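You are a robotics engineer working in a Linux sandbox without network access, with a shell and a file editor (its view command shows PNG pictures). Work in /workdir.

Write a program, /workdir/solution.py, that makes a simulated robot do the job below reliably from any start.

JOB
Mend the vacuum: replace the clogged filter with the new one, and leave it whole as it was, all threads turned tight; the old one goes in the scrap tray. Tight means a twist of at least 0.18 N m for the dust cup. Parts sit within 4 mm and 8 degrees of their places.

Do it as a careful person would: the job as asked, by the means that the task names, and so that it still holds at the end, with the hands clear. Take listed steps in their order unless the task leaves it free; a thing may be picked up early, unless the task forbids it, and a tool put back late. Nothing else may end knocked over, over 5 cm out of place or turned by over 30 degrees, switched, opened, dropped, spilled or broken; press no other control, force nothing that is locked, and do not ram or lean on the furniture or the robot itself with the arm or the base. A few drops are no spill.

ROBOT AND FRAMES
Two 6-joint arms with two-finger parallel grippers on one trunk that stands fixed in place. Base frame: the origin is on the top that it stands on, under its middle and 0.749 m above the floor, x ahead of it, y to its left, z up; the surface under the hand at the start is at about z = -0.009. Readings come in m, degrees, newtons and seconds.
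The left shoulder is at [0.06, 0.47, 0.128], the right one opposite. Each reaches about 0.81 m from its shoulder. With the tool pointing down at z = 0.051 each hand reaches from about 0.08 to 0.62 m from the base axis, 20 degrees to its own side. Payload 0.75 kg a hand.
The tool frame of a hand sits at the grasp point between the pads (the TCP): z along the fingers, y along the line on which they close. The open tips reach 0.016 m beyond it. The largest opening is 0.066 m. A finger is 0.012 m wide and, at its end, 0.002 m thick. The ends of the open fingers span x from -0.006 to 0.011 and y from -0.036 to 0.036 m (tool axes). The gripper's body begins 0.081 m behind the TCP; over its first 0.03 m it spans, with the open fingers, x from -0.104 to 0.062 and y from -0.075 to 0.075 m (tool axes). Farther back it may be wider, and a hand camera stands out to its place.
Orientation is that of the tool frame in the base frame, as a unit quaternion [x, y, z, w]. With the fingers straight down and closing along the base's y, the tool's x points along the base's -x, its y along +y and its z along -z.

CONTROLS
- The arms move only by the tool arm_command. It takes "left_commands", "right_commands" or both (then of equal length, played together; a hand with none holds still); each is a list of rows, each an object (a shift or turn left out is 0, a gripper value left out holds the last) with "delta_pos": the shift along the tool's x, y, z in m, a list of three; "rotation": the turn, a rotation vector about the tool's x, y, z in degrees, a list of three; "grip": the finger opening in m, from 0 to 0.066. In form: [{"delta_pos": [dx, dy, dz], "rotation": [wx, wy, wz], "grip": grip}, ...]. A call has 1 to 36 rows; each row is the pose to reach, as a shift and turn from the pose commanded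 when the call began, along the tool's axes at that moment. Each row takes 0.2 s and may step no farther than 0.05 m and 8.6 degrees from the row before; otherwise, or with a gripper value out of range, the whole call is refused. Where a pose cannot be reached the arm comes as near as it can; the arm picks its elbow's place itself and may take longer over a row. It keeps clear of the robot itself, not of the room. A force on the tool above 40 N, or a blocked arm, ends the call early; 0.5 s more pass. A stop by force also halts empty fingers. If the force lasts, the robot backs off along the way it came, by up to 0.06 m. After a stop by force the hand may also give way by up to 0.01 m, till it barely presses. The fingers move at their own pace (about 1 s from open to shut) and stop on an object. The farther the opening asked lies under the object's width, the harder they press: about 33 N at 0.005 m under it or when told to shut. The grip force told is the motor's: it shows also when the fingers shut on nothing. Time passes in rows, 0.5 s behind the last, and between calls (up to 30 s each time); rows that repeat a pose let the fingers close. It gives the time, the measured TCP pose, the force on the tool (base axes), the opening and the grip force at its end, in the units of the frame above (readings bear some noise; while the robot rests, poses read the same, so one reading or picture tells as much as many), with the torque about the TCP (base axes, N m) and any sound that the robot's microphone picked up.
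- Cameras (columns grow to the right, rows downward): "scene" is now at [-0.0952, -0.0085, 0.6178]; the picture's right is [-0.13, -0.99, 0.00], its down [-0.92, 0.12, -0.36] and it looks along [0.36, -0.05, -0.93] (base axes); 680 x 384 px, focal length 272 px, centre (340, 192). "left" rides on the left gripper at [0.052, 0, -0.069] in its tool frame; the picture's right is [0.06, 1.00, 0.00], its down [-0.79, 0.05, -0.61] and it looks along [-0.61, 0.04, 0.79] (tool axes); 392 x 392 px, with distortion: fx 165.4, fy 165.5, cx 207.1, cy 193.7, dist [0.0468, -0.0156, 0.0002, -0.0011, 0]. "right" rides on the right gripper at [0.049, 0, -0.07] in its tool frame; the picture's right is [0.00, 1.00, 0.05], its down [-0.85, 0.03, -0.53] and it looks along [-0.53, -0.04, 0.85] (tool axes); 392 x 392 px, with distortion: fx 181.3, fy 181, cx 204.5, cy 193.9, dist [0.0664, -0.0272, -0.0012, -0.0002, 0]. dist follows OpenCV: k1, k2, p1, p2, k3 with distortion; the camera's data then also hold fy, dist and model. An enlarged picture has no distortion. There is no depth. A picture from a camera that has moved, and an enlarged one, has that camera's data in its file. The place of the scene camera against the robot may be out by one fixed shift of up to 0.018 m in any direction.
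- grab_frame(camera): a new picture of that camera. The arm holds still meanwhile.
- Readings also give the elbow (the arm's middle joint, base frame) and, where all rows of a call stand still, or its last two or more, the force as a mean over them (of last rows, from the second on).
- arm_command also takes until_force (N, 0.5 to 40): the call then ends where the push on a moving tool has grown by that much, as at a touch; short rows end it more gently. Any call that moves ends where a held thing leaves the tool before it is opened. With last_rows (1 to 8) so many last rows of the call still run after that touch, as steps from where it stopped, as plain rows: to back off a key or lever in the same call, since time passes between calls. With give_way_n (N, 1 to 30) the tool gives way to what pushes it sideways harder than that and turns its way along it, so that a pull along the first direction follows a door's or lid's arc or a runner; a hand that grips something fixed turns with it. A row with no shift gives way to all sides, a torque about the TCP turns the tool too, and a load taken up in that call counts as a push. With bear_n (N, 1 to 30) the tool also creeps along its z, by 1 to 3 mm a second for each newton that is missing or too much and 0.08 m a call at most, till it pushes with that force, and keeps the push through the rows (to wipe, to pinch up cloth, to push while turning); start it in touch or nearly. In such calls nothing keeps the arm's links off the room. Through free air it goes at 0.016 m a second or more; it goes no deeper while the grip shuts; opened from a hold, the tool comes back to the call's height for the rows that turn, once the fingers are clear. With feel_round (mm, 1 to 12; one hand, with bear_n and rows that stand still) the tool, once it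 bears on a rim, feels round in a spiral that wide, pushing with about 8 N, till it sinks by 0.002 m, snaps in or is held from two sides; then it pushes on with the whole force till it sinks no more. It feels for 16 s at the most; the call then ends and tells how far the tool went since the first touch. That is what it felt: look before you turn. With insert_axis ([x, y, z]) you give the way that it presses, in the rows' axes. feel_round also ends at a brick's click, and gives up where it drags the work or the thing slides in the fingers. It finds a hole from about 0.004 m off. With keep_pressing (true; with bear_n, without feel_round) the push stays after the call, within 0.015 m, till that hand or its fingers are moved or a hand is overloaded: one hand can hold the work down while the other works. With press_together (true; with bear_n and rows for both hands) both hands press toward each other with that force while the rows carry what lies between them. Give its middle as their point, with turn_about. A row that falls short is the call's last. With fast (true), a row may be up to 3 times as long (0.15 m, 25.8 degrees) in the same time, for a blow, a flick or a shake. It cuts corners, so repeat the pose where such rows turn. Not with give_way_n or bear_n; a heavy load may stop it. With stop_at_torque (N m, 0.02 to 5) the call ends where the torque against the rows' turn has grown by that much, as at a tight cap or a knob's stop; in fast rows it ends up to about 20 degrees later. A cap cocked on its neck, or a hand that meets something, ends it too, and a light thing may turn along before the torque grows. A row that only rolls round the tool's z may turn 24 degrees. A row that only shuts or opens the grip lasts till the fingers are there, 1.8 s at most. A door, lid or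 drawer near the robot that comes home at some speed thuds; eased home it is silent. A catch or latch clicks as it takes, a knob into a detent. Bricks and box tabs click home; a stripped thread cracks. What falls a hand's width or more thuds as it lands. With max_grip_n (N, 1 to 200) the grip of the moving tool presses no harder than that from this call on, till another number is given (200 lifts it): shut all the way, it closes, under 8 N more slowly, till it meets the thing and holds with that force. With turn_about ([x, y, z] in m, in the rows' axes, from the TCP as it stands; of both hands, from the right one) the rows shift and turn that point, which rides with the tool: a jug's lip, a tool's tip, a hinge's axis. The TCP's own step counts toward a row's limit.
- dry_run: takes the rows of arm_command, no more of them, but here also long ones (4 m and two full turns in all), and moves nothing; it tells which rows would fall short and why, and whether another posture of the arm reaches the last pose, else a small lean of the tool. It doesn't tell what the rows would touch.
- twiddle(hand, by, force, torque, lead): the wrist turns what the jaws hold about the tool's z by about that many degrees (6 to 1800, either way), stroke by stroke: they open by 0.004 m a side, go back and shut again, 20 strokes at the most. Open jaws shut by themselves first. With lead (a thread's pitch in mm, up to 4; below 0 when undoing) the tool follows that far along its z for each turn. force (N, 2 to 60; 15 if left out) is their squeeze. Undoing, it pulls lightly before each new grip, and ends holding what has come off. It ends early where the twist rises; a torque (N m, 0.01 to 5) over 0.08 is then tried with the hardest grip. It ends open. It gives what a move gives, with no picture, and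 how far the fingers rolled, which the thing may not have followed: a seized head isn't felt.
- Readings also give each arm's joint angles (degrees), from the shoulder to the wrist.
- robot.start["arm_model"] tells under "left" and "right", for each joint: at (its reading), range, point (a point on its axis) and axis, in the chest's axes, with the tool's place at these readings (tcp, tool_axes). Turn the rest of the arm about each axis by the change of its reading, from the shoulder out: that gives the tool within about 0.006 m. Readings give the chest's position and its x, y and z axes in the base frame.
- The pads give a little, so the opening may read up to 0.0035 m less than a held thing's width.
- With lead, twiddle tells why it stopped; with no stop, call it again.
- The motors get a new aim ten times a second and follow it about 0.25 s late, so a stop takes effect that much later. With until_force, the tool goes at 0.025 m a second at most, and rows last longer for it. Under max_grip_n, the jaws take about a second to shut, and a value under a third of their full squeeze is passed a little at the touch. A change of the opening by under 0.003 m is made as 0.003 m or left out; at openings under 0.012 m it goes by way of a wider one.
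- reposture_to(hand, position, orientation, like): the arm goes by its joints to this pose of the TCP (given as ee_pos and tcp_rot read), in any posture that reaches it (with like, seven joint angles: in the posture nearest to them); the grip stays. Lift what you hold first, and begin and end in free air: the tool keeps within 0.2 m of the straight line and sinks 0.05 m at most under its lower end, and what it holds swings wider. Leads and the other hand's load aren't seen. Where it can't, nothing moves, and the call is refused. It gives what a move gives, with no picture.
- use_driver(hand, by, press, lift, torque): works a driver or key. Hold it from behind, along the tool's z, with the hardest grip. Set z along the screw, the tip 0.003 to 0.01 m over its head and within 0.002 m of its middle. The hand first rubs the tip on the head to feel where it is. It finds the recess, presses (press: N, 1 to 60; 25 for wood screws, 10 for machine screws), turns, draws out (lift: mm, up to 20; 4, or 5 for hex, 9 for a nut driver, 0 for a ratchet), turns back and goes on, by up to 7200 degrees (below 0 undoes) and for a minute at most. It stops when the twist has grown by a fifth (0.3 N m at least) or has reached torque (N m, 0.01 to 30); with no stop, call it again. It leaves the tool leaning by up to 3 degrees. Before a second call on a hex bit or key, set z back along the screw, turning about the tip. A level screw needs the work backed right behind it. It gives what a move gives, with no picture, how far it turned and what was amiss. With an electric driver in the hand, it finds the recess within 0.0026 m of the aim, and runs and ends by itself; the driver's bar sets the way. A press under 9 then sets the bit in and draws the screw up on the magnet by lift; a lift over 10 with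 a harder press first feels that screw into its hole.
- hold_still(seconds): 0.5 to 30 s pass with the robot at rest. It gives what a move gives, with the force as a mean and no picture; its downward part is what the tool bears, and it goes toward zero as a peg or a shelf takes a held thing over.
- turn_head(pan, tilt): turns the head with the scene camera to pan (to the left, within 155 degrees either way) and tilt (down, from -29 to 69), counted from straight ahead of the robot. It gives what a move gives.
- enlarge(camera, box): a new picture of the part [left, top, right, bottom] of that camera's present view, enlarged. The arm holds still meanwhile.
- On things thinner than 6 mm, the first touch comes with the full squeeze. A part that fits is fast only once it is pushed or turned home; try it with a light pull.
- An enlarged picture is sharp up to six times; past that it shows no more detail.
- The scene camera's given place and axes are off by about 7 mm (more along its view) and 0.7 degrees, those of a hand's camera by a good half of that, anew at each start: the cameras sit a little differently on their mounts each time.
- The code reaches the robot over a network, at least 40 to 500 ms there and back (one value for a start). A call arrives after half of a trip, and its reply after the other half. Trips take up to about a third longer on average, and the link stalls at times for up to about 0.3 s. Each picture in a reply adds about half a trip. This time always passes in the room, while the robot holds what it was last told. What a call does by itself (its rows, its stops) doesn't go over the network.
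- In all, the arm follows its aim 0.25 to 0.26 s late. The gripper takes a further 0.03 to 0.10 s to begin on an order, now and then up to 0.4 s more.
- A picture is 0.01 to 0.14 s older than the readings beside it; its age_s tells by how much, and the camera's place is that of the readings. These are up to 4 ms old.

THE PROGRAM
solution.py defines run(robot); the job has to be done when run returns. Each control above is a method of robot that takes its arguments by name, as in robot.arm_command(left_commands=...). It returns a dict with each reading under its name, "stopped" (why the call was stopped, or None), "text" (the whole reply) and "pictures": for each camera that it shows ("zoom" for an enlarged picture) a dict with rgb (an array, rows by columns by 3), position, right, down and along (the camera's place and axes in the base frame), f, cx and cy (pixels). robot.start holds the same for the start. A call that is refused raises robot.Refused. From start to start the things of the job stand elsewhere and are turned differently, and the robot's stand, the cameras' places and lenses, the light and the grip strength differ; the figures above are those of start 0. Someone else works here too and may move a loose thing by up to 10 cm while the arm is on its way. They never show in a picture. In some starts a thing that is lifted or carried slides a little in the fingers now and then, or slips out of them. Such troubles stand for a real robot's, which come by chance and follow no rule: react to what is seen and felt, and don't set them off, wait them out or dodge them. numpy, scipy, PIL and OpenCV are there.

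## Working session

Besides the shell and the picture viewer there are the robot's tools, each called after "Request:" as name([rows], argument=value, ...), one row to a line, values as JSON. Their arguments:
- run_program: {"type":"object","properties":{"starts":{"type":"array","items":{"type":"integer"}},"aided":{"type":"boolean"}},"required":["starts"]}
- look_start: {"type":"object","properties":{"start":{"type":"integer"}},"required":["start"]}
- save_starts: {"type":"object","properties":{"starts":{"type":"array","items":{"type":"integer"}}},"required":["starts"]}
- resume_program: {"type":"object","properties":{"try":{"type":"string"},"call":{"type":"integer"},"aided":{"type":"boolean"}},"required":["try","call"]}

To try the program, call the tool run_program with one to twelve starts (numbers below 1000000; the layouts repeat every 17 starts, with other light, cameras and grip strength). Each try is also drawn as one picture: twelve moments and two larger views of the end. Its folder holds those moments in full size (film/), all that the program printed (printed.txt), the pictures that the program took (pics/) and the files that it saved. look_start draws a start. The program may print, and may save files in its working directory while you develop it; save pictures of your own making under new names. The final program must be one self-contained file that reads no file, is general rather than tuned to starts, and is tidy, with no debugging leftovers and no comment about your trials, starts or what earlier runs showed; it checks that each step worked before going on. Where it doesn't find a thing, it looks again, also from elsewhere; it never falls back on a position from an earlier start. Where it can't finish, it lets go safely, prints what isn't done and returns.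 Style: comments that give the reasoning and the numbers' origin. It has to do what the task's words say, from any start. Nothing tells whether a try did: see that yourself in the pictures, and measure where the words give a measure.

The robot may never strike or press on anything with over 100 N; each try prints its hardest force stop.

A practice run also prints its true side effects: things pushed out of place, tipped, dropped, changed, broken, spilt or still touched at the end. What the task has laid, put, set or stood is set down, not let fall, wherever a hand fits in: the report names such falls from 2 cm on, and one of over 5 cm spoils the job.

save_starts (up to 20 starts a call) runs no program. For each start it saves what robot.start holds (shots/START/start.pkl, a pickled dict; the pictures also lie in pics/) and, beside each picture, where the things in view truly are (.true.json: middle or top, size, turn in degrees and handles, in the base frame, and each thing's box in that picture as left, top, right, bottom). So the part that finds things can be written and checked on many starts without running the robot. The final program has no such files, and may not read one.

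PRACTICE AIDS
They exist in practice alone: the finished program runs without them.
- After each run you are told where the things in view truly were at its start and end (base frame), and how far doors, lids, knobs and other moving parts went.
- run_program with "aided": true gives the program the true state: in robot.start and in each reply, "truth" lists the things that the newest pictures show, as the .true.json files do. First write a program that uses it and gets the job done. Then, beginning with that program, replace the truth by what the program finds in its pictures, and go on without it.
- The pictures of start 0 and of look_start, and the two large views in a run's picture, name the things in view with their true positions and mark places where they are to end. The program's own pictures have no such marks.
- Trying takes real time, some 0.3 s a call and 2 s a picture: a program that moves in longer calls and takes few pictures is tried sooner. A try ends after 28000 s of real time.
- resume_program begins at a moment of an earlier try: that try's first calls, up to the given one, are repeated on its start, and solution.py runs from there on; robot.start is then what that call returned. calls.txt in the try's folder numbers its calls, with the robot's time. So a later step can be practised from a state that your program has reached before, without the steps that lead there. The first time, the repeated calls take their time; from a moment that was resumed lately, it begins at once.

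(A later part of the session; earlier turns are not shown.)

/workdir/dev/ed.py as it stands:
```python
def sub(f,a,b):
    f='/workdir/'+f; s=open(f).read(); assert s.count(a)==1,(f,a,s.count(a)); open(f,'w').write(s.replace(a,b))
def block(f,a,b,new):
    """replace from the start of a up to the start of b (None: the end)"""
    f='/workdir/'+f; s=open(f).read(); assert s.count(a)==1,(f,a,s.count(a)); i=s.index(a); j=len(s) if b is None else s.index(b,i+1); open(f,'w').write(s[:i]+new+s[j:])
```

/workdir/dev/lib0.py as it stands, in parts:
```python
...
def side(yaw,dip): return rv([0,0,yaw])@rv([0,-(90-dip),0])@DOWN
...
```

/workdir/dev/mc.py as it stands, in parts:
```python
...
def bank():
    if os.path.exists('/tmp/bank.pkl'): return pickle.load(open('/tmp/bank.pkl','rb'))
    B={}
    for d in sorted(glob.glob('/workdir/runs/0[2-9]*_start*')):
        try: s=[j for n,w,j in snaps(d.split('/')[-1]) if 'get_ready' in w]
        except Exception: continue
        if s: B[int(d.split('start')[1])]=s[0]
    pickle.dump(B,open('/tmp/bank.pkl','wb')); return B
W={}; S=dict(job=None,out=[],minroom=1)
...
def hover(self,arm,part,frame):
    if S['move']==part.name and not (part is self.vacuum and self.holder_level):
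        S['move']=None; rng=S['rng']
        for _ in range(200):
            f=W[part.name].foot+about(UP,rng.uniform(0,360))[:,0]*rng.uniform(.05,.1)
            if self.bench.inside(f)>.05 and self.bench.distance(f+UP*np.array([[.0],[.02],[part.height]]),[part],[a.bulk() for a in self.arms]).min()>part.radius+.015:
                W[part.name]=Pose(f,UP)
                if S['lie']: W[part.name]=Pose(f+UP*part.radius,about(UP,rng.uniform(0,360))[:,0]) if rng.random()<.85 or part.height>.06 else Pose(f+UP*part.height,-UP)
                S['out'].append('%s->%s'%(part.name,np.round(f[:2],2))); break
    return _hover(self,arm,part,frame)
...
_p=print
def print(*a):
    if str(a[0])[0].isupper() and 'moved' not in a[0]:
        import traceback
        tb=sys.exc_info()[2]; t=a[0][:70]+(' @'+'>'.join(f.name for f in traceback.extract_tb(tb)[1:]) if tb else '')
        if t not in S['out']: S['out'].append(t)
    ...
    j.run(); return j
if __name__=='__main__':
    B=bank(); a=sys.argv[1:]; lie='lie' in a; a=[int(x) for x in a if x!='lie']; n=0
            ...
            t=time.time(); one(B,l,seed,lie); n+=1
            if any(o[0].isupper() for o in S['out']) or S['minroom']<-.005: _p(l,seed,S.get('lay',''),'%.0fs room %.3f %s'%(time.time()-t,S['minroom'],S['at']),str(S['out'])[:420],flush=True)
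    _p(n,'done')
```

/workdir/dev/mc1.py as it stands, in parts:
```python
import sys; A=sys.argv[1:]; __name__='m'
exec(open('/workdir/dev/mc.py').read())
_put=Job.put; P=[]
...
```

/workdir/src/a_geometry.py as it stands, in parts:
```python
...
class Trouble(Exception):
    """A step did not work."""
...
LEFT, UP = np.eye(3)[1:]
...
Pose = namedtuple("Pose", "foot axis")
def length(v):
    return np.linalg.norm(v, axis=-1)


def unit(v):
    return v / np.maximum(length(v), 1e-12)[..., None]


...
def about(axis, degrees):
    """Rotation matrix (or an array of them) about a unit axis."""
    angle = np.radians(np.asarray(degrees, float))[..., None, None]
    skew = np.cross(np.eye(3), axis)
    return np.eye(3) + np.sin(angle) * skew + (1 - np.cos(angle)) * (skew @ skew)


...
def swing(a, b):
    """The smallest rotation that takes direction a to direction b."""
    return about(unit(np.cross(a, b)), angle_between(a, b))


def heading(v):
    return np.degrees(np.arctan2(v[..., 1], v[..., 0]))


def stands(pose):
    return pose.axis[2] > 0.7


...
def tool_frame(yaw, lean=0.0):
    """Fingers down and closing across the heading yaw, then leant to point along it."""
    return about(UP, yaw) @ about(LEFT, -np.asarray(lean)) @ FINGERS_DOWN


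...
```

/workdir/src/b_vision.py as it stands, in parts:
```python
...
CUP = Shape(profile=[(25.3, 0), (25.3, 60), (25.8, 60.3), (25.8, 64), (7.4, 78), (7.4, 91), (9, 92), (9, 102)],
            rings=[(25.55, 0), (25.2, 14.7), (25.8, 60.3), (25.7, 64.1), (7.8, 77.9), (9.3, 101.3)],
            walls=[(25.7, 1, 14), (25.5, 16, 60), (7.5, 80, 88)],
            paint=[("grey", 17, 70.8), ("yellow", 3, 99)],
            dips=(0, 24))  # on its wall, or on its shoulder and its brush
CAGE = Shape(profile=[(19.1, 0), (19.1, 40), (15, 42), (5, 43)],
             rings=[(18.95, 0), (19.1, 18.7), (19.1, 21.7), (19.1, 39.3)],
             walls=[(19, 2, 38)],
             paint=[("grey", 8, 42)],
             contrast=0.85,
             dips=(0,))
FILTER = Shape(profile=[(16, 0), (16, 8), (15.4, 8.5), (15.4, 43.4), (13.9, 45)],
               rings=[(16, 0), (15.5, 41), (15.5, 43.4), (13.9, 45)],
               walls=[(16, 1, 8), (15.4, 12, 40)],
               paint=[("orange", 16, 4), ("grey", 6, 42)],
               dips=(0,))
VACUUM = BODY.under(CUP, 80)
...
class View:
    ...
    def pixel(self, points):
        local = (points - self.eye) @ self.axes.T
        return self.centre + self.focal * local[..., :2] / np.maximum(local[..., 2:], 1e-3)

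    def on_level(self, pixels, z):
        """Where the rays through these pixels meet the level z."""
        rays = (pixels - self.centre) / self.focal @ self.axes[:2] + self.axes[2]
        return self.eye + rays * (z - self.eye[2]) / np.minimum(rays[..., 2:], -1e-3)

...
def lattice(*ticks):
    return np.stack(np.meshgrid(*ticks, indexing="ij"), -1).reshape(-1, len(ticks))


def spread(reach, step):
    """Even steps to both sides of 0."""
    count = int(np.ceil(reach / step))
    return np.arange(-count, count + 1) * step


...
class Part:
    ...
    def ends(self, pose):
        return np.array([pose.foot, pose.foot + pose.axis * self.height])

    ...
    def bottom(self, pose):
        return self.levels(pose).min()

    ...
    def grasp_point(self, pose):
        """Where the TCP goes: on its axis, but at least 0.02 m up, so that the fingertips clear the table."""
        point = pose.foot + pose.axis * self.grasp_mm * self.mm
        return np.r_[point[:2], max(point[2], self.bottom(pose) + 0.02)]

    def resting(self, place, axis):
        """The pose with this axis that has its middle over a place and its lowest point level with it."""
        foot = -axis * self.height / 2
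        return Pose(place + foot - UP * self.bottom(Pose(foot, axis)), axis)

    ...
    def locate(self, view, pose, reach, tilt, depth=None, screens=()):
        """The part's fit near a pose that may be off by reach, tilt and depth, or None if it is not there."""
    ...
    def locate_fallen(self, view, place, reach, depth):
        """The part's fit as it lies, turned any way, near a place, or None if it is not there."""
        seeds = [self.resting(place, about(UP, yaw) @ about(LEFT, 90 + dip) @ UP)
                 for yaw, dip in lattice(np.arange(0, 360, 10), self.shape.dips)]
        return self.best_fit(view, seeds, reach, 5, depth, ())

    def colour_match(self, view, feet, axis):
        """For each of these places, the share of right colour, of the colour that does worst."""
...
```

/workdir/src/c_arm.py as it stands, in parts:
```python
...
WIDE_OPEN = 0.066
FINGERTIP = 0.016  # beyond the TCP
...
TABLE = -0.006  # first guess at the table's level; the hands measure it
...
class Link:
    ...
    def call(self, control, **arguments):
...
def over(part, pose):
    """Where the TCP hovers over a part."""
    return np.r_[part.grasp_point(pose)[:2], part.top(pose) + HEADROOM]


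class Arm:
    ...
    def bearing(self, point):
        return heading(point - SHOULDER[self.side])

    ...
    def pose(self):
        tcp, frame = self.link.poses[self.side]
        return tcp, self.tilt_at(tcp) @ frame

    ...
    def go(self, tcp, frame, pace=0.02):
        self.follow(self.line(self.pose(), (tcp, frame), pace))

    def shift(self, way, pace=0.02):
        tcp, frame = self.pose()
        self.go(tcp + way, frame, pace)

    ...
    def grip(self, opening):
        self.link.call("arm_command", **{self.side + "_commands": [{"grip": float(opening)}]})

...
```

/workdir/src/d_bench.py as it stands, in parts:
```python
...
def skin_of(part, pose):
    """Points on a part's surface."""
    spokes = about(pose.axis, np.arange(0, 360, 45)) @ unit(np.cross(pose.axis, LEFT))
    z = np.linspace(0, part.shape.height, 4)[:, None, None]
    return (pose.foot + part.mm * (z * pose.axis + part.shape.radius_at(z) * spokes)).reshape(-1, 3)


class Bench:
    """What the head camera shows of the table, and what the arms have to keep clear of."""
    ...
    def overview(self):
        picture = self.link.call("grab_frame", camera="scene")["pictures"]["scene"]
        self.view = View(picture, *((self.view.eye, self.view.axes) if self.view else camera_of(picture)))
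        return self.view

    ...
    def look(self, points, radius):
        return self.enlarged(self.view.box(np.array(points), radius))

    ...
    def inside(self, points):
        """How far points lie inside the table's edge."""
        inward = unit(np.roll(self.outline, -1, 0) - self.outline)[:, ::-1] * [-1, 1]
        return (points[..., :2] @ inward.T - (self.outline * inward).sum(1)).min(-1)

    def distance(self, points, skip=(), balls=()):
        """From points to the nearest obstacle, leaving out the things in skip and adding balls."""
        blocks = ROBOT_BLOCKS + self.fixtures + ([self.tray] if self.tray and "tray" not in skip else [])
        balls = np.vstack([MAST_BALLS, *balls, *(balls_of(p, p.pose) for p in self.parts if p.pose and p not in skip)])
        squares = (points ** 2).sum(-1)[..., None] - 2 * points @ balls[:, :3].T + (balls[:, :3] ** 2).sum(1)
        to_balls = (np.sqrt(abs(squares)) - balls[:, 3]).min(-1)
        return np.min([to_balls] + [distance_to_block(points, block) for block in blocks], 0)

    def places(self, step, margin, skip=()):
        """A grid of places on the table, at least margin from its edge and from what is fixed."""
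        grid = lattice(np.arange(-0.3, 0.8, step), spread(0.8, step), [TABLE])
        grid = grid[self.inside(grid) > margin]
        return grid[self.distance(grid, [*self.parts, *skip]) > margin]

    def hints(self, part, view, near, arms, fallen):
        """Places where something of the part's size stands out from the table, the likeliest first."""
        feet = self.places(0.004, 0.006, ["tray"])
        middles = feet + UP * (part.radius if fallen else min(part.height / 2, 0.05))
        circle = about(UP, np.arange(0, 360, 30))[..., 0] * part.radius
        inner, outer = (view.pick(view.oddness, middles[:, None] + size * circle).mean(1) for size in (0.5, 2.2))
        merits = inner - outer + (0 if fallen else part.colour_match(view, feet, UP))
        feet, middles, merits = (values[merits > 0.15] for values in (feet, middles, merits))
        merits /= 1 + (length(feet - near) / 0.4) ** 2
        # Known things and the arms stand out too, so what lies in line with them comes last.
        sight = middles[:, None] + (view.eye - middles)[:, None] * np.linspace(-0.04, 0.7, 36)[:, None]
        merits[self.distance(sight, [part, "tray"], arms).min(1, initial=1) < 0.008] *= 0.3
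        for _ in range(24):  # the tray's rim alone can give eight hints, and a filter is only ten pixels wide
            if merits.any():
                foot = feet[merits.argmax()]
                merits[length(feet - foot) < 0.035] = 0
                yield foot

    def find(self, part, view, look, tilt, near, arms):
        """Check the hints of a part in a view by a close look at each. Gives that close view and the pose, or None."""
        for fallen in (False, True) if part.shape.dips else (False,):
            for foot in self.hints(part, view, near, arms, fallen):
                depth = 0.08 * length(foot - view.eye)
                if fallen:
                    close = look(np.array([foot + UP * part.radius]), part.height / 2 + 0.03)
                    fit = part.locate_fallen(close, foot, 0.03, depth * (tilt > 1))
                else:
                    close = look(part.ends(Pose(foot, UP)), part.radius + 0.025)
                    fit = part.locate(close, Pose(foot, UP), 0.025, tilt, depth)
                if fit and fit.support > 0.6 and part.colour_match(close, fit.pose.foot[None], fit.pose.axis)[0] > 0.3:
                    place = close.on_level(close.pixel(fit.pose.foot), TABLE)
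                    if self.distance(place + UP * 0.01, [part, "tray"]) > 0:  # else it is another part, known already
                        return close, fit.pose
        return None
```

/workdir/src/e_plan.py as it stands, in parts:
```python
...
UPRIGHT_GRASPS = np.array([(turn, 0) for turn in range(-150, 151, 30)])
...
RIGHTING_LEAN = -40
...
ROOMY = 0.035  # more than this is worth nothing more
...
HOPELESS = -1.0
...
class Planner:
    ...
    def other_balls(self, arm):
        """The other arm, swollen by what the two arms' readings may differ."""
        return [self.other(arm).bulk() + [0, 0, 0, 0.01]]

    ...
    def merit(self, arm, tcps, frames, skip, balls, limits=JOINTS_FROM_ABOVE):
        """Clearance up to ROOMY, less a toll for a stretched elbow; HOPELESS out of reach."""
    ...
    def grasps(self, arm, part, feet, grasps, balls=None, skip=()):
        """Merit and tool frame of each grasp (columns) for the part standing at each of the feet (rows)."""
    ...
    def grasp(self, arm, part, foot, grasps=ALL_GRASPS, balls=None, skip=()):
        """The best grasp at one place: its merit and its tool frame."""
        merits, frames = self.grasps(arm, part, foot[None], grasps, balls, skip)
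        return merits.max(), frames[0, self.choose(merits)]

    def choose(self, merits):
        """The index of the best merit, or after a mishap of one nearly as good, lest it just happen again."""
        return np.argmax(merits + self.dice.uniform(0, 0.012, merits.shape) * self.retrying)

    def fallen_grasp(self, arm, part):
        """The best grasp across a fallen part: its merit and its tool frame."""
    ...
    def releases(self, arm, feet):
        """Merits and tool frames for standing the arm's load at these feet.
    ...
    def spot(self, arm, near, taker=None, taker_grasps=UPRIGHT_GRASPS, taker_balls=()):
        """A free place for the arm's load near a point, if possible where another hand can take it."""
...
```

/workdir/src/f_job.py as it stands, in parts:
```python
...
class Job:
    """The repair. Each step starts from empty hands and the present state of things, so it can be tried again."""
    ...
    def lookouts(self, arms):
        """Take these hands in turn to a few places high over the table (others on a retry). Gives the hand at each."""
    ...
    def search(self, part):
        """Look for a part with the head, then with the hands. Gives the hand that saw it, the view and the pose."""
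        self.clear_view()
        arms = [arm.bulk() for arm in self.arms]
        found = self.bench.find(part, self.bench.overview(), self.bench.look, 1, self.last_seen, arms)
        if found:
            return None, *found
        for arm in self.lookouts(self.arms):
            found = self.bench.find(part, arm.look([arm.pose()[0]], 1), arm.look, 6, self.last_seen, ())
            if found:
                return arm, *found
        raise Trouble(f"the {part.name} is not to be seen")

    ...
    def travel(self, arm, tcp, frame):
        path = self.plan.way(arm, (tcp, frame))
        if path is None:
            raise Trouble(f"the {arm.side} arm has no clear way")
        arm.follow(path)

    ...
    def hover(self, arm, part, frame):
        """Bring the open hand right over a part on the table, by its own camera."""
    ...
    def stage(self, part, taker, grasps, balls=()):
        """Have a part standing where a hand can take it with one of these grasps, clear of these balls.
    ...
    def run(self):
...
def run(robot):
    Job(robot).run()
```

View /tmp/a.png

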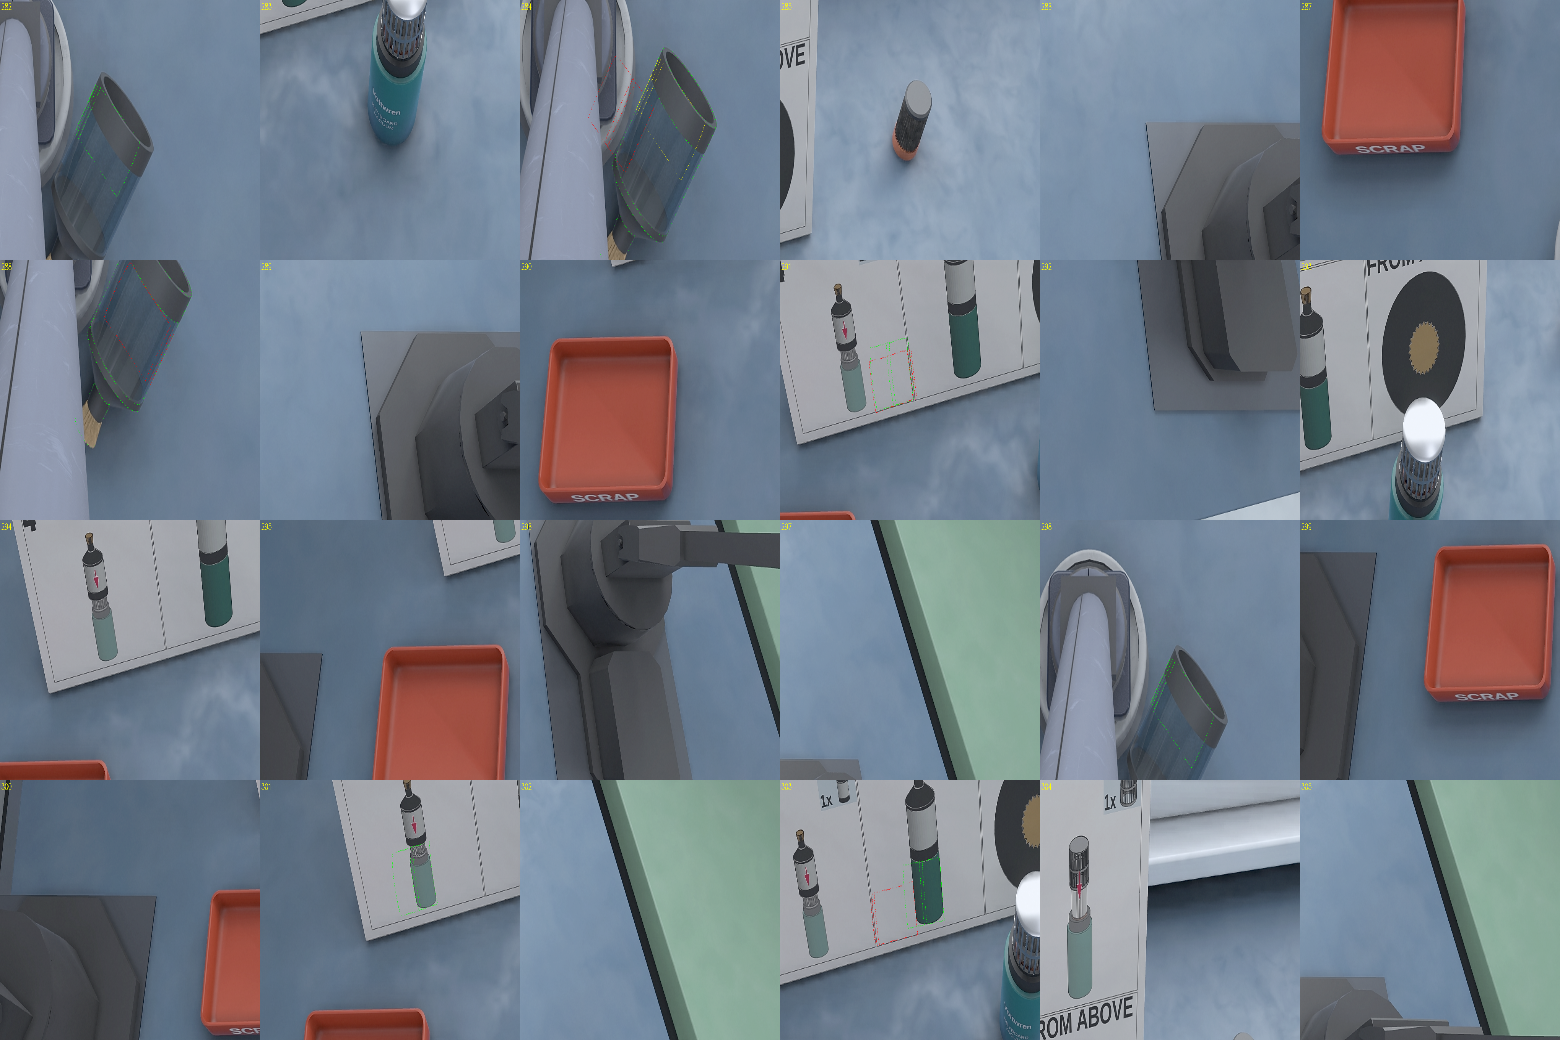

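```bash
cd /workdir; python - <<'E'
exec(open('/workdir/dev/ed.py').read())
f='src/d_bench.py'
sub(f,'def hints(self, part, view, near, arms, fallen)','def hints(self, part, fallen, view, near, arms)')
block(f,'    def find(self',None,'''    def find(self, part, fallen, view, look, tilt, near, arms):
        """Check the hints of a part in a view by a close look at each. Gives that close view and the pose, or None."""
        for foot in self.hints(part, fallen, view, near, arms):
            depth = 0.08 * length(foot - view.eye)
            if fallen:
                close = look(np.array([foot + UP * part.radius]), part.height / 2 + 0.03)
                fit = part.locate_fallen(close, foot, 0.03, depth / 2)
            else:
                close = look(part.ends(Pose(foot, UP)), part.radius + 0.025)
                fit = part.locate(close, Pose(foot, UP), 0.025, tilt, depth)
            if fit and fit.support > 0.6 and part.colour_match(close, fit.pose.foot[None], fit.pose.axis)[0] > 0.3:
                place = close.on_level(close.pixel(fit.pose.foot), TABLE)
                if self.distance(place + UP * 0.01, [part, "tray"]) > 0:  # else it is another part, known already
                    return close, fit.pose
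        return None


''')
f='src/f_job.py'
block(f,'        found = self.bench.find(part, self.bench.overview()','        raise Trouble(f"the {part.name} is not to be seen")','''        for fallen in (False, True) if part.shape.dips else (False,):
            found = self.bench.find(part, fallen, self.bench.overview(), self.bench.look, 1, self.last_seen, arms)
            if found:
                return None, *found
            for arm in self.lookouts(self.arms):
                found = self.bench.find(part, fallen, arm.look([arm.pose()[0]], 1), arm.look, 6, self.last_seen, ())
                if found:
                    return arm, *found
''')
E
cat > dev/mc2.py <<'E'
# kinematic Monte Carlo with toppled parts: mc2.py seed0 nseeds part
src=open('/workdir/dev/mc.py').read().split("if __name__")[0]
src=src.replace("W[part.name]=Pose(f+UP*part.radius,about(UP,rng.uniform(0,360))[:,0]) if rng.random()<.85 or part.height>.06 else Pose(f+UP*part.height,-UP)","W[part.name]=topple(self,part,f0,f,rng)")
src=src.replace("rng=S['rng']\n","rng=S['rng']; f0=W[part.name].foot\n")
src=src.replace("S['out'].append('%s->%s'%(part.name,np.round(f[:2],2))); break","if not W[part.name]: W[part.name]=Pose(f0,UP); continue\n                S['out'].append('%s %s->%s %s'%(part.name,np.round(f0[:2],2),np.round(part.grasp_point(W[part.name])[:2],2),np.round(W[part.name].axis,1))); break")
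exec(src)
def topple(j,part,f0,f,rng):
    if 'fixed' in S: return S['fixed']
    d=unit(f-f0); p=part.resting(f0+(f-f0)*.7+d*(part.radius+part.height/2),about(UP,heading(d)+rng.normal(0,20))@about(LEFT,90+rng.choice(part.shape.dips))@UP)
    sk=skin_of(part,p)
    return p if j.bench.inside(sk).min()>0 and j.bench.distance(sk,[part]).min()>0 else None
_take=Job.take
def take(self,arm,part,frame):
    if not stands(part.pose): S['out'].append('take %s %.0f'%(arm.side[0],1000*self.plan.fallen_grasp(arm,part)[0]))
    _take(self,arm,part,frame)
Job.take=take
def one(B,l,seed,name):
    j=pickle.loads(B[l]); rng=np.random.default_rng(seed*100+l)
    j.cup_level=j.holder_level=None; j.vacuum.grasp_mm=120; j.plan.dice=np.random.default_rng(0)
    j.cup.shape,j.cage.shape,j.new.shape,j.old.shape,j.vacuum.shape=CUP,CAGE,FILTER,FILTER,VACUUM
    W.clear(); W.update({p.name:p.pose for p in j.bench.parts if p.pose})
    S.update(job=j,out=[],minroom=1,rng=rng,lie=True,move=name)
    j.run(); return j
if __name__=='__main__':
    B=bank(); a=sys.argv[1:]
    for seed in range(int(a[0]),int(a[0])+int(a[1])):
        for l in [int(x) for x in a[3:]] or {k%17:k for k in sorted(B)}.values():
            if seed<0: S['fixed']=Pose(np.array([-0.0154, -0.0974,  0.045 ]),unit(np.array([-0.6979,  0.6017, -0.3885])))
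            t=time.time(); one(B,l,abs(seed),a[2])
            _p(l,seed,'%.0fs room %.3f %s'%(time.time()-t,S['minroom'],S['at']),str(S['out'])[:330],flush=True)
E
rm -f /tmp/bank.pkl; time python dev/mc2.py -1 1 "dust cup" 324; (timeout 500 python dev/mc2.py 1 1 "dust cup" > /tmp/mc_a.txt 2>&1 &  timeout 500 python dev/mc2.py 2 1 "dust cup" > /tmp/mc_b.txt 2>&1; wait); cat /tmp/mc_a.txt /tmp/mc_b.txt
```

```text
324 -1 5s room 0.016 hold_body><lambda>>go ['dust cup [ 0.06 -0.12]->[-0.05 -0.07] [-0.7  0.6 -0.4]', 'Trouble: the dust cup has fallen over and cannot be stood up. @install>stage>stand_up', 'Not done: fit the dust cup; turn the dust cup tight; put the clogged f']
324 1 9s room 0.016 hold_body><lambda>>go ['dust cup [ 0.06 -0.12]->[-0.02 -0.21] [-0.4 -0.8 -0.4]', 'take r 23', 'take r 86']
87 1 11s room 0.010 take>clasp>go ['dust cup [ 0.14 -0.22]->[ 0.22 -0.33] [ 0.7 -0.7  0. ]', 'take r 2', 'take r 93']
107 1 8s room 0.020 hold_body><lambda>>go ['dust cup [ 0.46 -0.24]->[ 0.44 -0.12] [-0.2  0.9 -0.4]', 'Trouble: the dust cup has fallen over and cannot be stood up. @install>stage>stand_up', 'Not done: fit the dust cup; turn the dust cup tight; put the clogged f']
108 1 9s room 0.017 hold_body><lambda>>go ['dust cup [ 0.34 -0.26]->[ 0.47 -0.3 ] [ 0.7 -0.7  0. ]', 'take r 88']
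110 1 9s room 0.019 hold_body><lambda>>go ['dust cup [ 0.22 -0.34]->[ 0.11 -0.27] [-0.8  0.6  0. ]', 'Trouble: the dust cup has fallen over and cannot be stood up. @install>stage>stand_up', 'Not done: fit the dust cup; turn the dust cup tight; put the clogged f']
111 1 11s room 0.013 take>clasp>go ['dust cup [ 0.22 -0.24]->[ 0.11 -0.2 ] [-0.7  0.6 -0.4]', 'take r 29', 'take r 93']
214 1 9s room 0.017 hold_body><lambda>>go ['dust cup [ 0.28 -0.32]->[ 0.4  -0.38] [ 0.8 -0.4 -0.4]', 'take r 33', 'take r 93']
96 1 11s room 0.018 hold_body><lambda>>go ['dust cup [ 0.2  -0.32]->[ 0.29 -0.41] [ 1.  -0.3  0. ]', 'take r 92']
318 1 10s room -0.005 take>clasp>go ['bent 8>0', 'bent 8>0', 'bent 8>1', 'dust cup [ 0.02 -0.12]->[ 0.12 -0.08] [ 0.7  0.6 -0.4]', 'take r -12', 'take r 80']
115 1 8s room 0.018 hold_body><lambda>>go ['dust cup [ 0.28 -0.3 ]->[ 0.37 -0.36] [ 0.8 -0.6  0. ]', 'take r 91']
99 1 9s room 0.005 take>shift>go ['dust cup [ 0.22 -0.22]->[ 0.16 -0.34] [-0.8 -0.6  0. ]', 'take r 6', 'take r 92']
117 1 8s room 0.018 hold_body><lambda>>go ['dust cup [ 0.46 -0.28]->[ 0.55 -0.38] [ 0.2 -0.9 -0.4]', 'take r 30', 'take r 93']
101 1 11s room 0.018 hold_body><lambda>>go ['dust cup [ 0.14 -0.22]->[ 0.27 -0.23] [ 0.6 -0.6 -0.4]', 'take r 22', 'take r 93']
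85 1 7s room 0.017 hold_body><lambda>>go ['dust cup [0.22 0.22]->[0.25 0.35] [-0.1  1.   0. ]', 'take l 85']
105 1 8s room 0.016 hold_body><lambda>>go ['dust cup [ 0.32 -0.24]->[ 0.42 -0.31] [ 0.9  0.1 -0.4]', 'take r 34', 'take r 93']
106 1 10s room 0.017 hold_body><lambda>>go ['dust cup [ 0.24 -0.24]->[ 0.32 -0.34] [ 0.9 -0.4  0. ]', 'take r 91']
211 1 8s room 0.017 hold_body><lambda>>go ['dust cup [ 0.22 -0.22]->[ 0.3  -0.11] [0.6 0.8 0. ]', 'take r 22', 'take r 93']
324 2 9s room 0.016 hold_body><lambda>>go ['dust cup [ 0.06 -0.12]->[-0.08 -0.09] [-0.8  0.5 -0.4]', 'take r 3', 'take r 81']
87 2 10s room 0.015 take>clasp>go ['dust cup [ 0.14 -0.22]->[ 0.05 -0.3 ] [-0.8 -0.4 -0.4]', 'take r 24', 'take r 93']
107 2 9s room 0.020 hold_body><lambda>>go ['dust cup [ 0.46 -0.24]->[ 0.37 -0.33] [-0.5 -0.7 -0.4]', 'take r 34', 'take r 92']
108 2 11s room 0.017 hold_body><lambda>>go ['dust cup [ 0.34 -0.26]->[ 0.29 -0.38] [-0.8 -0.6  0. ]', 'take r 34', 'take r 92']
110 2 9s room 0.019 hold_body><lambda>>go ['dust cup [ 0.22 -0.34]->[ 0.22 -0.22] [-0.2  0.9 -0.4]', 'Trouble: the dust cup has fallen over and cannot be stood up. @install>stage>stand_up', 'Not done: fit the dust cup; turn the dust cup tight; put the clogged f']
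111 2 10s room 0.013 take>clasp>go ['dust cup [ 0.22 -0.24]->[ 0.29 -0.14] [0.6 0.8 0. ]', 'take r 71']
214 2 8s room 0.017 hold_body><lambda>>go ['dust cup [ 0.28 -0.32]->[ 0.16 -0.27] [-1. -0.  0.]', 'take r 88']
96 2 11s room 0.018 hold_body><lambda>>go ['dust cup [ 0.2  -0.32]->[ 0.28 -0.22] [0.8 0.6 0. ]', 'take r 81']
318 2 11s room 0.005 take>shift>go ['bent 8>0', 'bent 8>0', 'bent 8>1', 'dust cup [ 0.02 -0.12]->[-0.1  -0.07] [-0.8  0.6  0. ]', 'take r 64', 'bent 46>-0', 'bent 10>1', 'bent 10>1']
115 2 8s room 0.018 hold_body><lambda>>go ['dust cup [ 0.28 -0.3 ]->[ 0.31 -0.44] [-0.1 -1.   0. ]', 'take r 89']
99 2 8s room 0.018 hold_body><lambda>>go ['dust cup [ 0.22 -0.22]->[ 0.19 -0.34] [-0.1 -1.   0. ]', 'take r 14', 'take r 93']
117 2 7s room 0.019 hold_body><lambda>>go ['dust cup [ 0.46 -0.28]->[ 0.53 -0.19] [ 0.1  0.9 -0.4]', 'Trouble: the dust cup has fallen over and cannot be stood up. @install>stage>stand_up', 'Not done: fit the dust cup; turn the dust cup tight; put the clogged f']
101 2 11s room 0.018 hold_body><lambda>>go ['dust cup [ 0.14 -0.22]->[ 0.24 -0.31] [ 0.8 -0.5 -0.4]', 'take r 32', 'take r 93']
85 2 8s room 0.016 take>clasp>go ['dust cup [0.22 0.22]->[0.25 0.09] [ 0.8 -0.4 -0.4]', 'take l 10', 'take l 93']
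105 2 9s room 0.016 hold_body><lambda>>go ['dust cup [ 0.32 -0.24]->[ 0.29 -0.38] [ 0.1 -0.9 -0.4]', 'take r 32', 'take r 92']
106 2 11s room 0.017 hold_body><lambda>>go ['dust cup [ 0.24 -0.24]->[ 0.36 -0.2 ] [ 0.9  0.2 -0.4]', 'take r 34', 'take r 93']
211 2 8s room -0.009 take>clasp>go ['dust cup [ 0.22 -0.22]->[ 0.33 -0.12] [0.3 1.  0. ]', 'take r -10', 'take r 93']
real	0m33.795s
user	0m8.270s
sys	0m3.961s
```

```bash
cd /workdir; cat > /tmp/t2.py <<'E'
import sys
exec(open('/workdir/dev/mc2.py').read().split("if __name__=='__main__':\n    B")[0])
B=bank()
for l,seed in ((107,1),(110,1),(110,2),(117,2),(324,-1)):
    if seed<0: S['fixed']=Pose(np.array([-0.0154, -0.0974,  0.045 ]),unit(np.array([-0.6979,  0.6017, -0.3885])))
    j=one(B,l,abs(seed),'dust cup'); part=j.cup; _p(l,seed,part.grasp_point(part.pose),part.pose.axis,[(p.name,p.pose.foot[:2].round(2)) for p in j.bench.parts if p.pose])
    for arm in j.arms:
        for mm in (48,30,10):
            g=part.pose.foot+part.pose.axis*mm*part.mm; row=[]
            for roll in (-30,-15,0,15,30):
                T=lattice([0,180],[-30,-15,0,15,30,45]); fr=about(unit(part.pose.axis*[1,1,0]),roll)@tool_frame(heading(part.pose.axis)+T[:,0],T[:,1])
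                m=np.min([j.plan.merit(arm,g+UP*z,fr,[part],()) for z in (0,.07)],0); row.append((int(1000*m.max()),*T[m.argmax()]))
            if max(row)[0]>-900: _p('  ',arm.side,mm,row)
E
python /tmp/t2.py
```

```text
107 1 [ 0.4402 -0.1201  0.0222] [-0.1949  0.8925 -0.4067] [('vacuum', array([ 0.37, -0.14])), ('dust cup', array([ 0.45, -0.16])), ('clogged filter', array([ 0.12, -0.08]))]
   left 48 [(-12, 180, 45), (-14, 180, 45), (-1000, 0, -30), (-1000, 0, -30), (-1000, 0, -30)]
   left 30 [(-28, 180, 45), (-1000, 0, -30), (-1000, 0, -30), (-1000, 0, -30), (-1000, 0, -30)]
   right 48 [(-12, 0, -30), (-11, 0, 45), (-5, 0, 45), (2, 0, 45), (-10, 0, 45)]
   right 30 [(-10, 180, -30), (1, 0, 45), (5, 0, 45), (8, 0, 45), (3, 0, 45)]
   right 10 [(2, 0, 30), (14, 0, 45), (15, 0, 45), (16, 0, 30), (16, 0, 45)]
110 1 [ 0.1083 -0.2743  0.0195] [-0.8049  0.5934  0.    ] [('vacuum', array([ 0.15, -0.22])), ('dust cup', array([ 0.15, -0.3 ])), ('clogged filter', array([ 0.3 , -0.04]))]
   right 48 [(-2, 0, -30), (-7, 0, -30), (-10, 180, 45), (-11, 180, 45), (-12, 180, 45)]
   right 30 [(-1, 0, -15), (-3, 0, 30), (-5, 0, 45), (-5, 0, 45), (-4, 0, 45)]
   right 10 [(5, 0, -15), (8, 0, 30), (8, 0, 45), (9, 0, 45), (10, 0, 45)]
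110 2 [ 0.2176 -0.2231  0.0239] [-0.1674  0.8981 -0.4067] [('vacuum', array([ 0.15, -0.22])), ('dust cup', array([ 0.23, -0.27])), ('clogged filter', array([ 0.3 , -0.04]))]
   right 48 [(-26, 0, 15), (-11, 180, -30), (-5, 0, 45), (-2, 0, 45), (1, 0, 0)]
   right 30 [(-14, 0, 15), (1, 180, -30), (6, 0, 45), (6, 0, 30), (9, 0, 15)]
   right 10 [(-12, 0, 15), (18, 0, 30), (19, 0, 30), (20, 0, 30), (22, 0, 15)]
117 2 [ 0.5327 -0.1851  0.0237] [ 0.0609  0.9115 -0.4067] [('vacuum', array([ 0.39, -0.16])), ('dust cup', array([ 0.53, -0.23])), ('clogged filter', array([ 0.18, -0.2 ]))]
   right 48 [(-5, 180, -15), (-12, 180, 0), (-19, 0, 30), (-28, 0, 45), (-39, 0, 45)]
   right 30 [(-5, 180, -30), (-13, 180, 0), (-19, 0, 15), (-28, 0, 45), (-38, 0, 45)]
   right 10 [(-6, 180, -30), (-8, 0, 0), (-19, 0, 15), (-23, 0, 45), (-29, 0, 45)]
324 -1 [-0.0515 -0.0663  0.0249] [-0.6979  0.6017 -0.3885] [('vacuum', array([ 0.21, -0.08])), ('dust cup', array([-0.02, -0.1 ])), ('clogged filter', array([ 0.06, -0.26]))]
   left 48 [(-27, 180, 45), (-27, 180, 45), (-28, 180, 45), (-24, 180, 0), (-28, 180, -30)]
   left 30 [(-1000, 0, -30), (-40, 180, 45), (-39, 180, 45), (-20, 180, -15), (-19, 180, -15)]
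   left 10 [(-1000, 0, -30), (-39, 180, 45), (-43, 180, 45), (-14, 180, 0), (-7, 180, -15)]
   right 48 [(2, 0, 0), (-4, 180, -30), (-13, 180, -30), (-13, 180, -30), (-20, 0, 45)]
   right 30 [(10, 0, 0), (3, 180, -30), (-5, 180, -30), (-7, 0, 30), (-13, 0, 45)]
   right 10 [(20, 0, 0), (12, 180, -30), (4, 0, 15), (3, 0, 30), (0, 0, 45)]
```

```bash
cd /workdir; python - <<'E'
exec(open('/workdir/dev/ed.py').read())
f='src/e_plan.py'
block(f,'    def fallen_grasp(self','    def releases(self','''    def fallen_grasp(self, arm, part):
        """The best grasp across a fallen part: its merit and its tool frame. One that can stand it up comes first."""
        axis, tcps = part.pose.axis, np.array([part.grasp_point(part.pose), over(part, part.pose)])
        turn, lean, roll = lattice([0, 180], np.linspace(-1, 1, 5) * RIGHTING_LEAN, spread(24, 8)).T
        frames = about(axis, roll) @ swing(axis * [1, 1, 0], axis) @ tool_frame(heading(axis) + turn, lean)
        merits = self.merit(arm, tcps[:, None], frames, [part], ()).min(0) - 0.0003 * abs(roll)
        # The lower fingertip must clear the table, and so must the hand's body, which it does up to 50 degrees of lean.
        tips = tcps[0, 2] + FINGERTIP * frames[:, 2, 2] - WIDE_OPEN / 2 * abs(frames[:, 2, 1])
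        merits[(tips < part.bottom(part.pose)) | (frames[:, 2, 2] > -np.cos(np.radians(50)))] = HOPELESS
        merits += 2 * ROOMY * ((merits > -0.005) & (turn == 0) & (lean == RIGHTING_LEAN))
        return merits.max(), frames[self.choose(merits)]

''')
E
python dev/mc2.py -1 1 "dust cup" 324; (timeout 550 python dev/mc2.py 1 2 "dust cup" > /tmp/mc_a.txt 2>&1 &  (timeout 250 python dev/mc2.py 3 1 "cage"; timeout 250 python dev/mc2.py 4 1 "new filter") > /tmp/mc_b.txt 2>&1; wait); cat /tmp/mc_a.txt /tmp/mc_b.txt | grep -E "Troub|room -|JUMP|ROW|take.*take.*take.*take|take . -"; cat /tmp/mc_a.txt /tmp/mc_b.txt | wc -l
```

```text
324 -1 10s room -0.002 take>shift>go ['dust cup [ 0.06 -0.12]->[-0.05 -0.07] [-0.7  0.6 -0.4]', 'take r -9', 'take r 100']
107 1 11s room 0.001 take>clasp>go ['dust cup [ 0.46 -0.24]->[ 0.44 -0.12] [-0.2  0.9 -0.4]', 'take r -8', 'take r 105']
110 1 12s room -0.011 take>clasp>go ['dust cup [ 0.22 -0.34]->[ 0.11 -0.27] [-0.8  0.6  0. ]', 'take r -11', 'take r 105']
318 1 9s room -0.003 take>clasp>go ['bent 8>0', 'bent 8>0', 'bent 8>1', 'dust cup [ 0.02 -0.12]->[ 0.12 -0.08] [ 0.7  0.6 -0.4]', 'take r -2', 'Trouble: there is no free place for the dust cup. @install>stage>stand_up>spot', 'Trouble: there is no free place for the dust cup. @recover>spot', 'Not done: fit the dust cup; turn the dust cup tight; put the clogged f']
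110 2 10s room -0.003 take>clasp>go ['dust cup [ 0.22 -0.34]->[ 0.22 -0.22] [-0.2  0.9 -0.4]', 'take r -11', 'take r 105']
117 2 6s room 0.019 hold_body><lambda>>go ['dust cup [ 0.46 -0.28]->[ 0.53 -0.19] [ 0.1  0.9 -0.4]', 'Trouble: the dust cup has fallen over and cannot be stood up. @install>stage>stand_up', 'Not done: fit the dust cup; turn the dust cup tight; put the clogged f']
211 2 11s room 0.001 take>clasp>go ['dust cup [ 0.22 -0.22]->[ 0.33 -0.12] [0.3 1.  0. ]', 'take l -6']
85 3 10s room -0.004 take>clasp>go ['cage [0.32 0.12]->[0.27 0.21] [-0.5  0.8  0. ]', 'take l -4', 'take l 105']
324 4 9s room -0.001 take>clasp>go ['new filter [ 0.16 -0.21]->[ 0.25 -0.15] [0.8 0.6 0. ]', 'take r -3', 'take r 105']
318 4 8s room 0.002 take>clasp>go ['bent 8>0', 'bent 8>0', 'new filter [ 0.08 -0.19]->[-0.02 -0.21] [-0.5 -0.9  0. ]', 'take r 2', 'Trouble: there is no free place for the new filter. @install>stage>stand_up>spot', 'Trouble: there is no free place for the new filter. @recover>spot', 'Not done: fit the new filter; fit the cage; fit the dust cup; turn the']
68
```

```bash
cd /workdir; cat > /tmp/t3.py <<'E'
import sys
exec(open('/workdir/dev/mc2.py').read().split("if __name__=='__main__':\n    B")[0])
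B=bank()
for l,seed,name in ((318,1,'dust cup'),(318,4,'new filter')):
    j=one(B,l,abs(seed),name); arm=[a for a in j.arms if a.load][0]; b=j.bench
    feet=b.places(.02,.04); feet=feet[(b.inside(feet)>.06)&(feet[:,0]>.01)]
    lean=np.degrees(np.arctan2(-arm.hold.axis[0], -arm.hold.axis[2])); _p(lean,arm.side,len(feet))
    for res in (j.plan.reserved,[]):
        j.plan.reserved=res; m,fr=j.plan.releases(arm,feet); _p(m.max(),feet[m.max(1).argmax()],(m.max(1)>0).sum())
        _p(j.plan.grasps(arm,arm.load,feet,UPRIGHT_GRASPS+[0,lean-90*np.sign(lean)],res)[0].max())
E
python /tmp/t3.py
```

```text
-130.0 right 486
-0.0001670173764643781 [ 0.02  -0.14  -0.006] 0
0.0169040230688689
0.008962658551684516 [ 0.02  -0.12  -0.006] 8
0.019400000000000008
90.0 right 486
-0.005044148963331829 [ 0.1   -0.22  -0.006] 0
0.020172050311661117
0.018200000000000008 [ 0.12   0.06  -0.006] 48
0.035
```

```bash
cd /workdir; python - <<'E'
exec(open('/workdir/dev/ed.py').read())
f='src/e_plan.py'
block(f,'    def releases(self','    def spot(self','''    def releases(self, arm, feet):
        """Merits and tool frames for standing the arm's load at these feet.

        A load that lies across the fingers is laid down instead, if possible so that it can be stood up next.
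        """
        part, lean = arm.load, np.degrees(np.arctan2(-arm.hold.axis[0], -arm.hold.axis[2]))
        if RIGHTING_LEAN - 8 < lean < RIGHTING_LEAN + 98:
            return self.grasps(arm, part, feet, UPRIGHT_GRASPS + [0, lean], self.other_balls(arm) + self.reserved)
        merits, frames = self.grasps(arm, part, feet, UPRIGHT_GRASPS + [0, lean - 90 * np.sign(lean)])
        righting = self.grasps(arm, part, feet, UPRIGHT_GRASPS + [180 * (lean < 0), RIGHTING_LEAN])[0]
        return np.minimum(merits, np.maximum(righting, 0.001)), frames

''')
E
cat > dev/knock.py <<'E'

def _knock(self, part, rng):
    self.stage(part, self.worker, UPRIGHT_GRASPS, self.plan.reserved)
    arm = self.worker; foot = part.pose.foot
    for _ in range(200):
        yaw = rng.uniform(-180, 180); d = about(UP, yaw)[:, 0]
        frame = tool_frame(arm.bearing(foot) + (yaw - arm.bearing(foot)) % 180 - 90)
        z = foot[2] + part.height + (0.004 if part is self.cup else 0.008)
        a, b = [np.r_[(foot + d * s)[:2], z] for s in (-part.radius - 0.02, 0.045 if part is self.cup else 0.025)]
        zone = foot + d * np.linspace(0, part.height + 0.06, 6)[:, None] + UP * 0.02
        if self.plan.merit(arm, np.array([a, b]), frame, [part], self.plan.other_balls(arm)).min() > 0.01 and self.bench.distance(zone, [part], self.plan.other_balls(arm)).min() > part.radius + 0.015 and self.bench.inside(zone).min() > 0.1:
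            break
    arm.grip(0.004); self.travel(arm, a + UP * 0.04, frame); arm.go(a, frame); arm.go(b, frame, pace=0.012); arm.shift(UP * 0.06); arm.grip(WIDE_OPEN)
    t = [t for t in self.link.call("grab_frame", camera="scene").get("truth", []) if part.name in t["name"]]
    print("Knocked", part.name, np.round(d[:2], 1), [(x["centre"], x["tilt"]) for x in t])
_bfind = Bench.find
def _bf(self, part, fallen, *a):
    if _FAST and part.shape.dips: return _bfind(self, part, False, *a) or _bfind(self, part, True, *a)
    return _bfind(self, part, fallen, *a)
Bench.find = _bf
_FAST = True
def _check(self, part):
    self.stage(part, self.worker, UPRIGHT_GRASPS, self.plan.reserved)
    self.hover(self.worker, part, self.plan.grasp(self.worker, part, part.pose.foot, UPRIGHT_GRASPS)[1])
Job.knock, Job.check = _knock, _check
_att0 = Job.attempt
def _att1(self, step, *a):
    ok = _att0(self, step, *a)
    rng = np.random.default_rng(int(abs(self.link.robot.start["left_ee_pos"][0]) * 1e5))
    if ok and step.__name__ == "remove" and a[0] is self.old:
        for part in (self.cup, self.new, self.cup, self.cage):
            _att0(self, self.knock, part)
            print("Stood", part.name, _att0(self, self.check, part))
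            if not part.pose or not stands(part.pose): return False
    return ok
Job.attempt = _att1
_lookouts = Job.lookouts
def _lo(self, arms):
    if _FAST and self.plan.retrying: return iter(())
    return _lookouts(self, arms[:1] if not _FAST else [self.worker]) if _FAST else _lookouts(self, arms)
Job.lookouts = _lo
E
./build.sh dev dev/knock.py
```

```text
2069 solution.py
```

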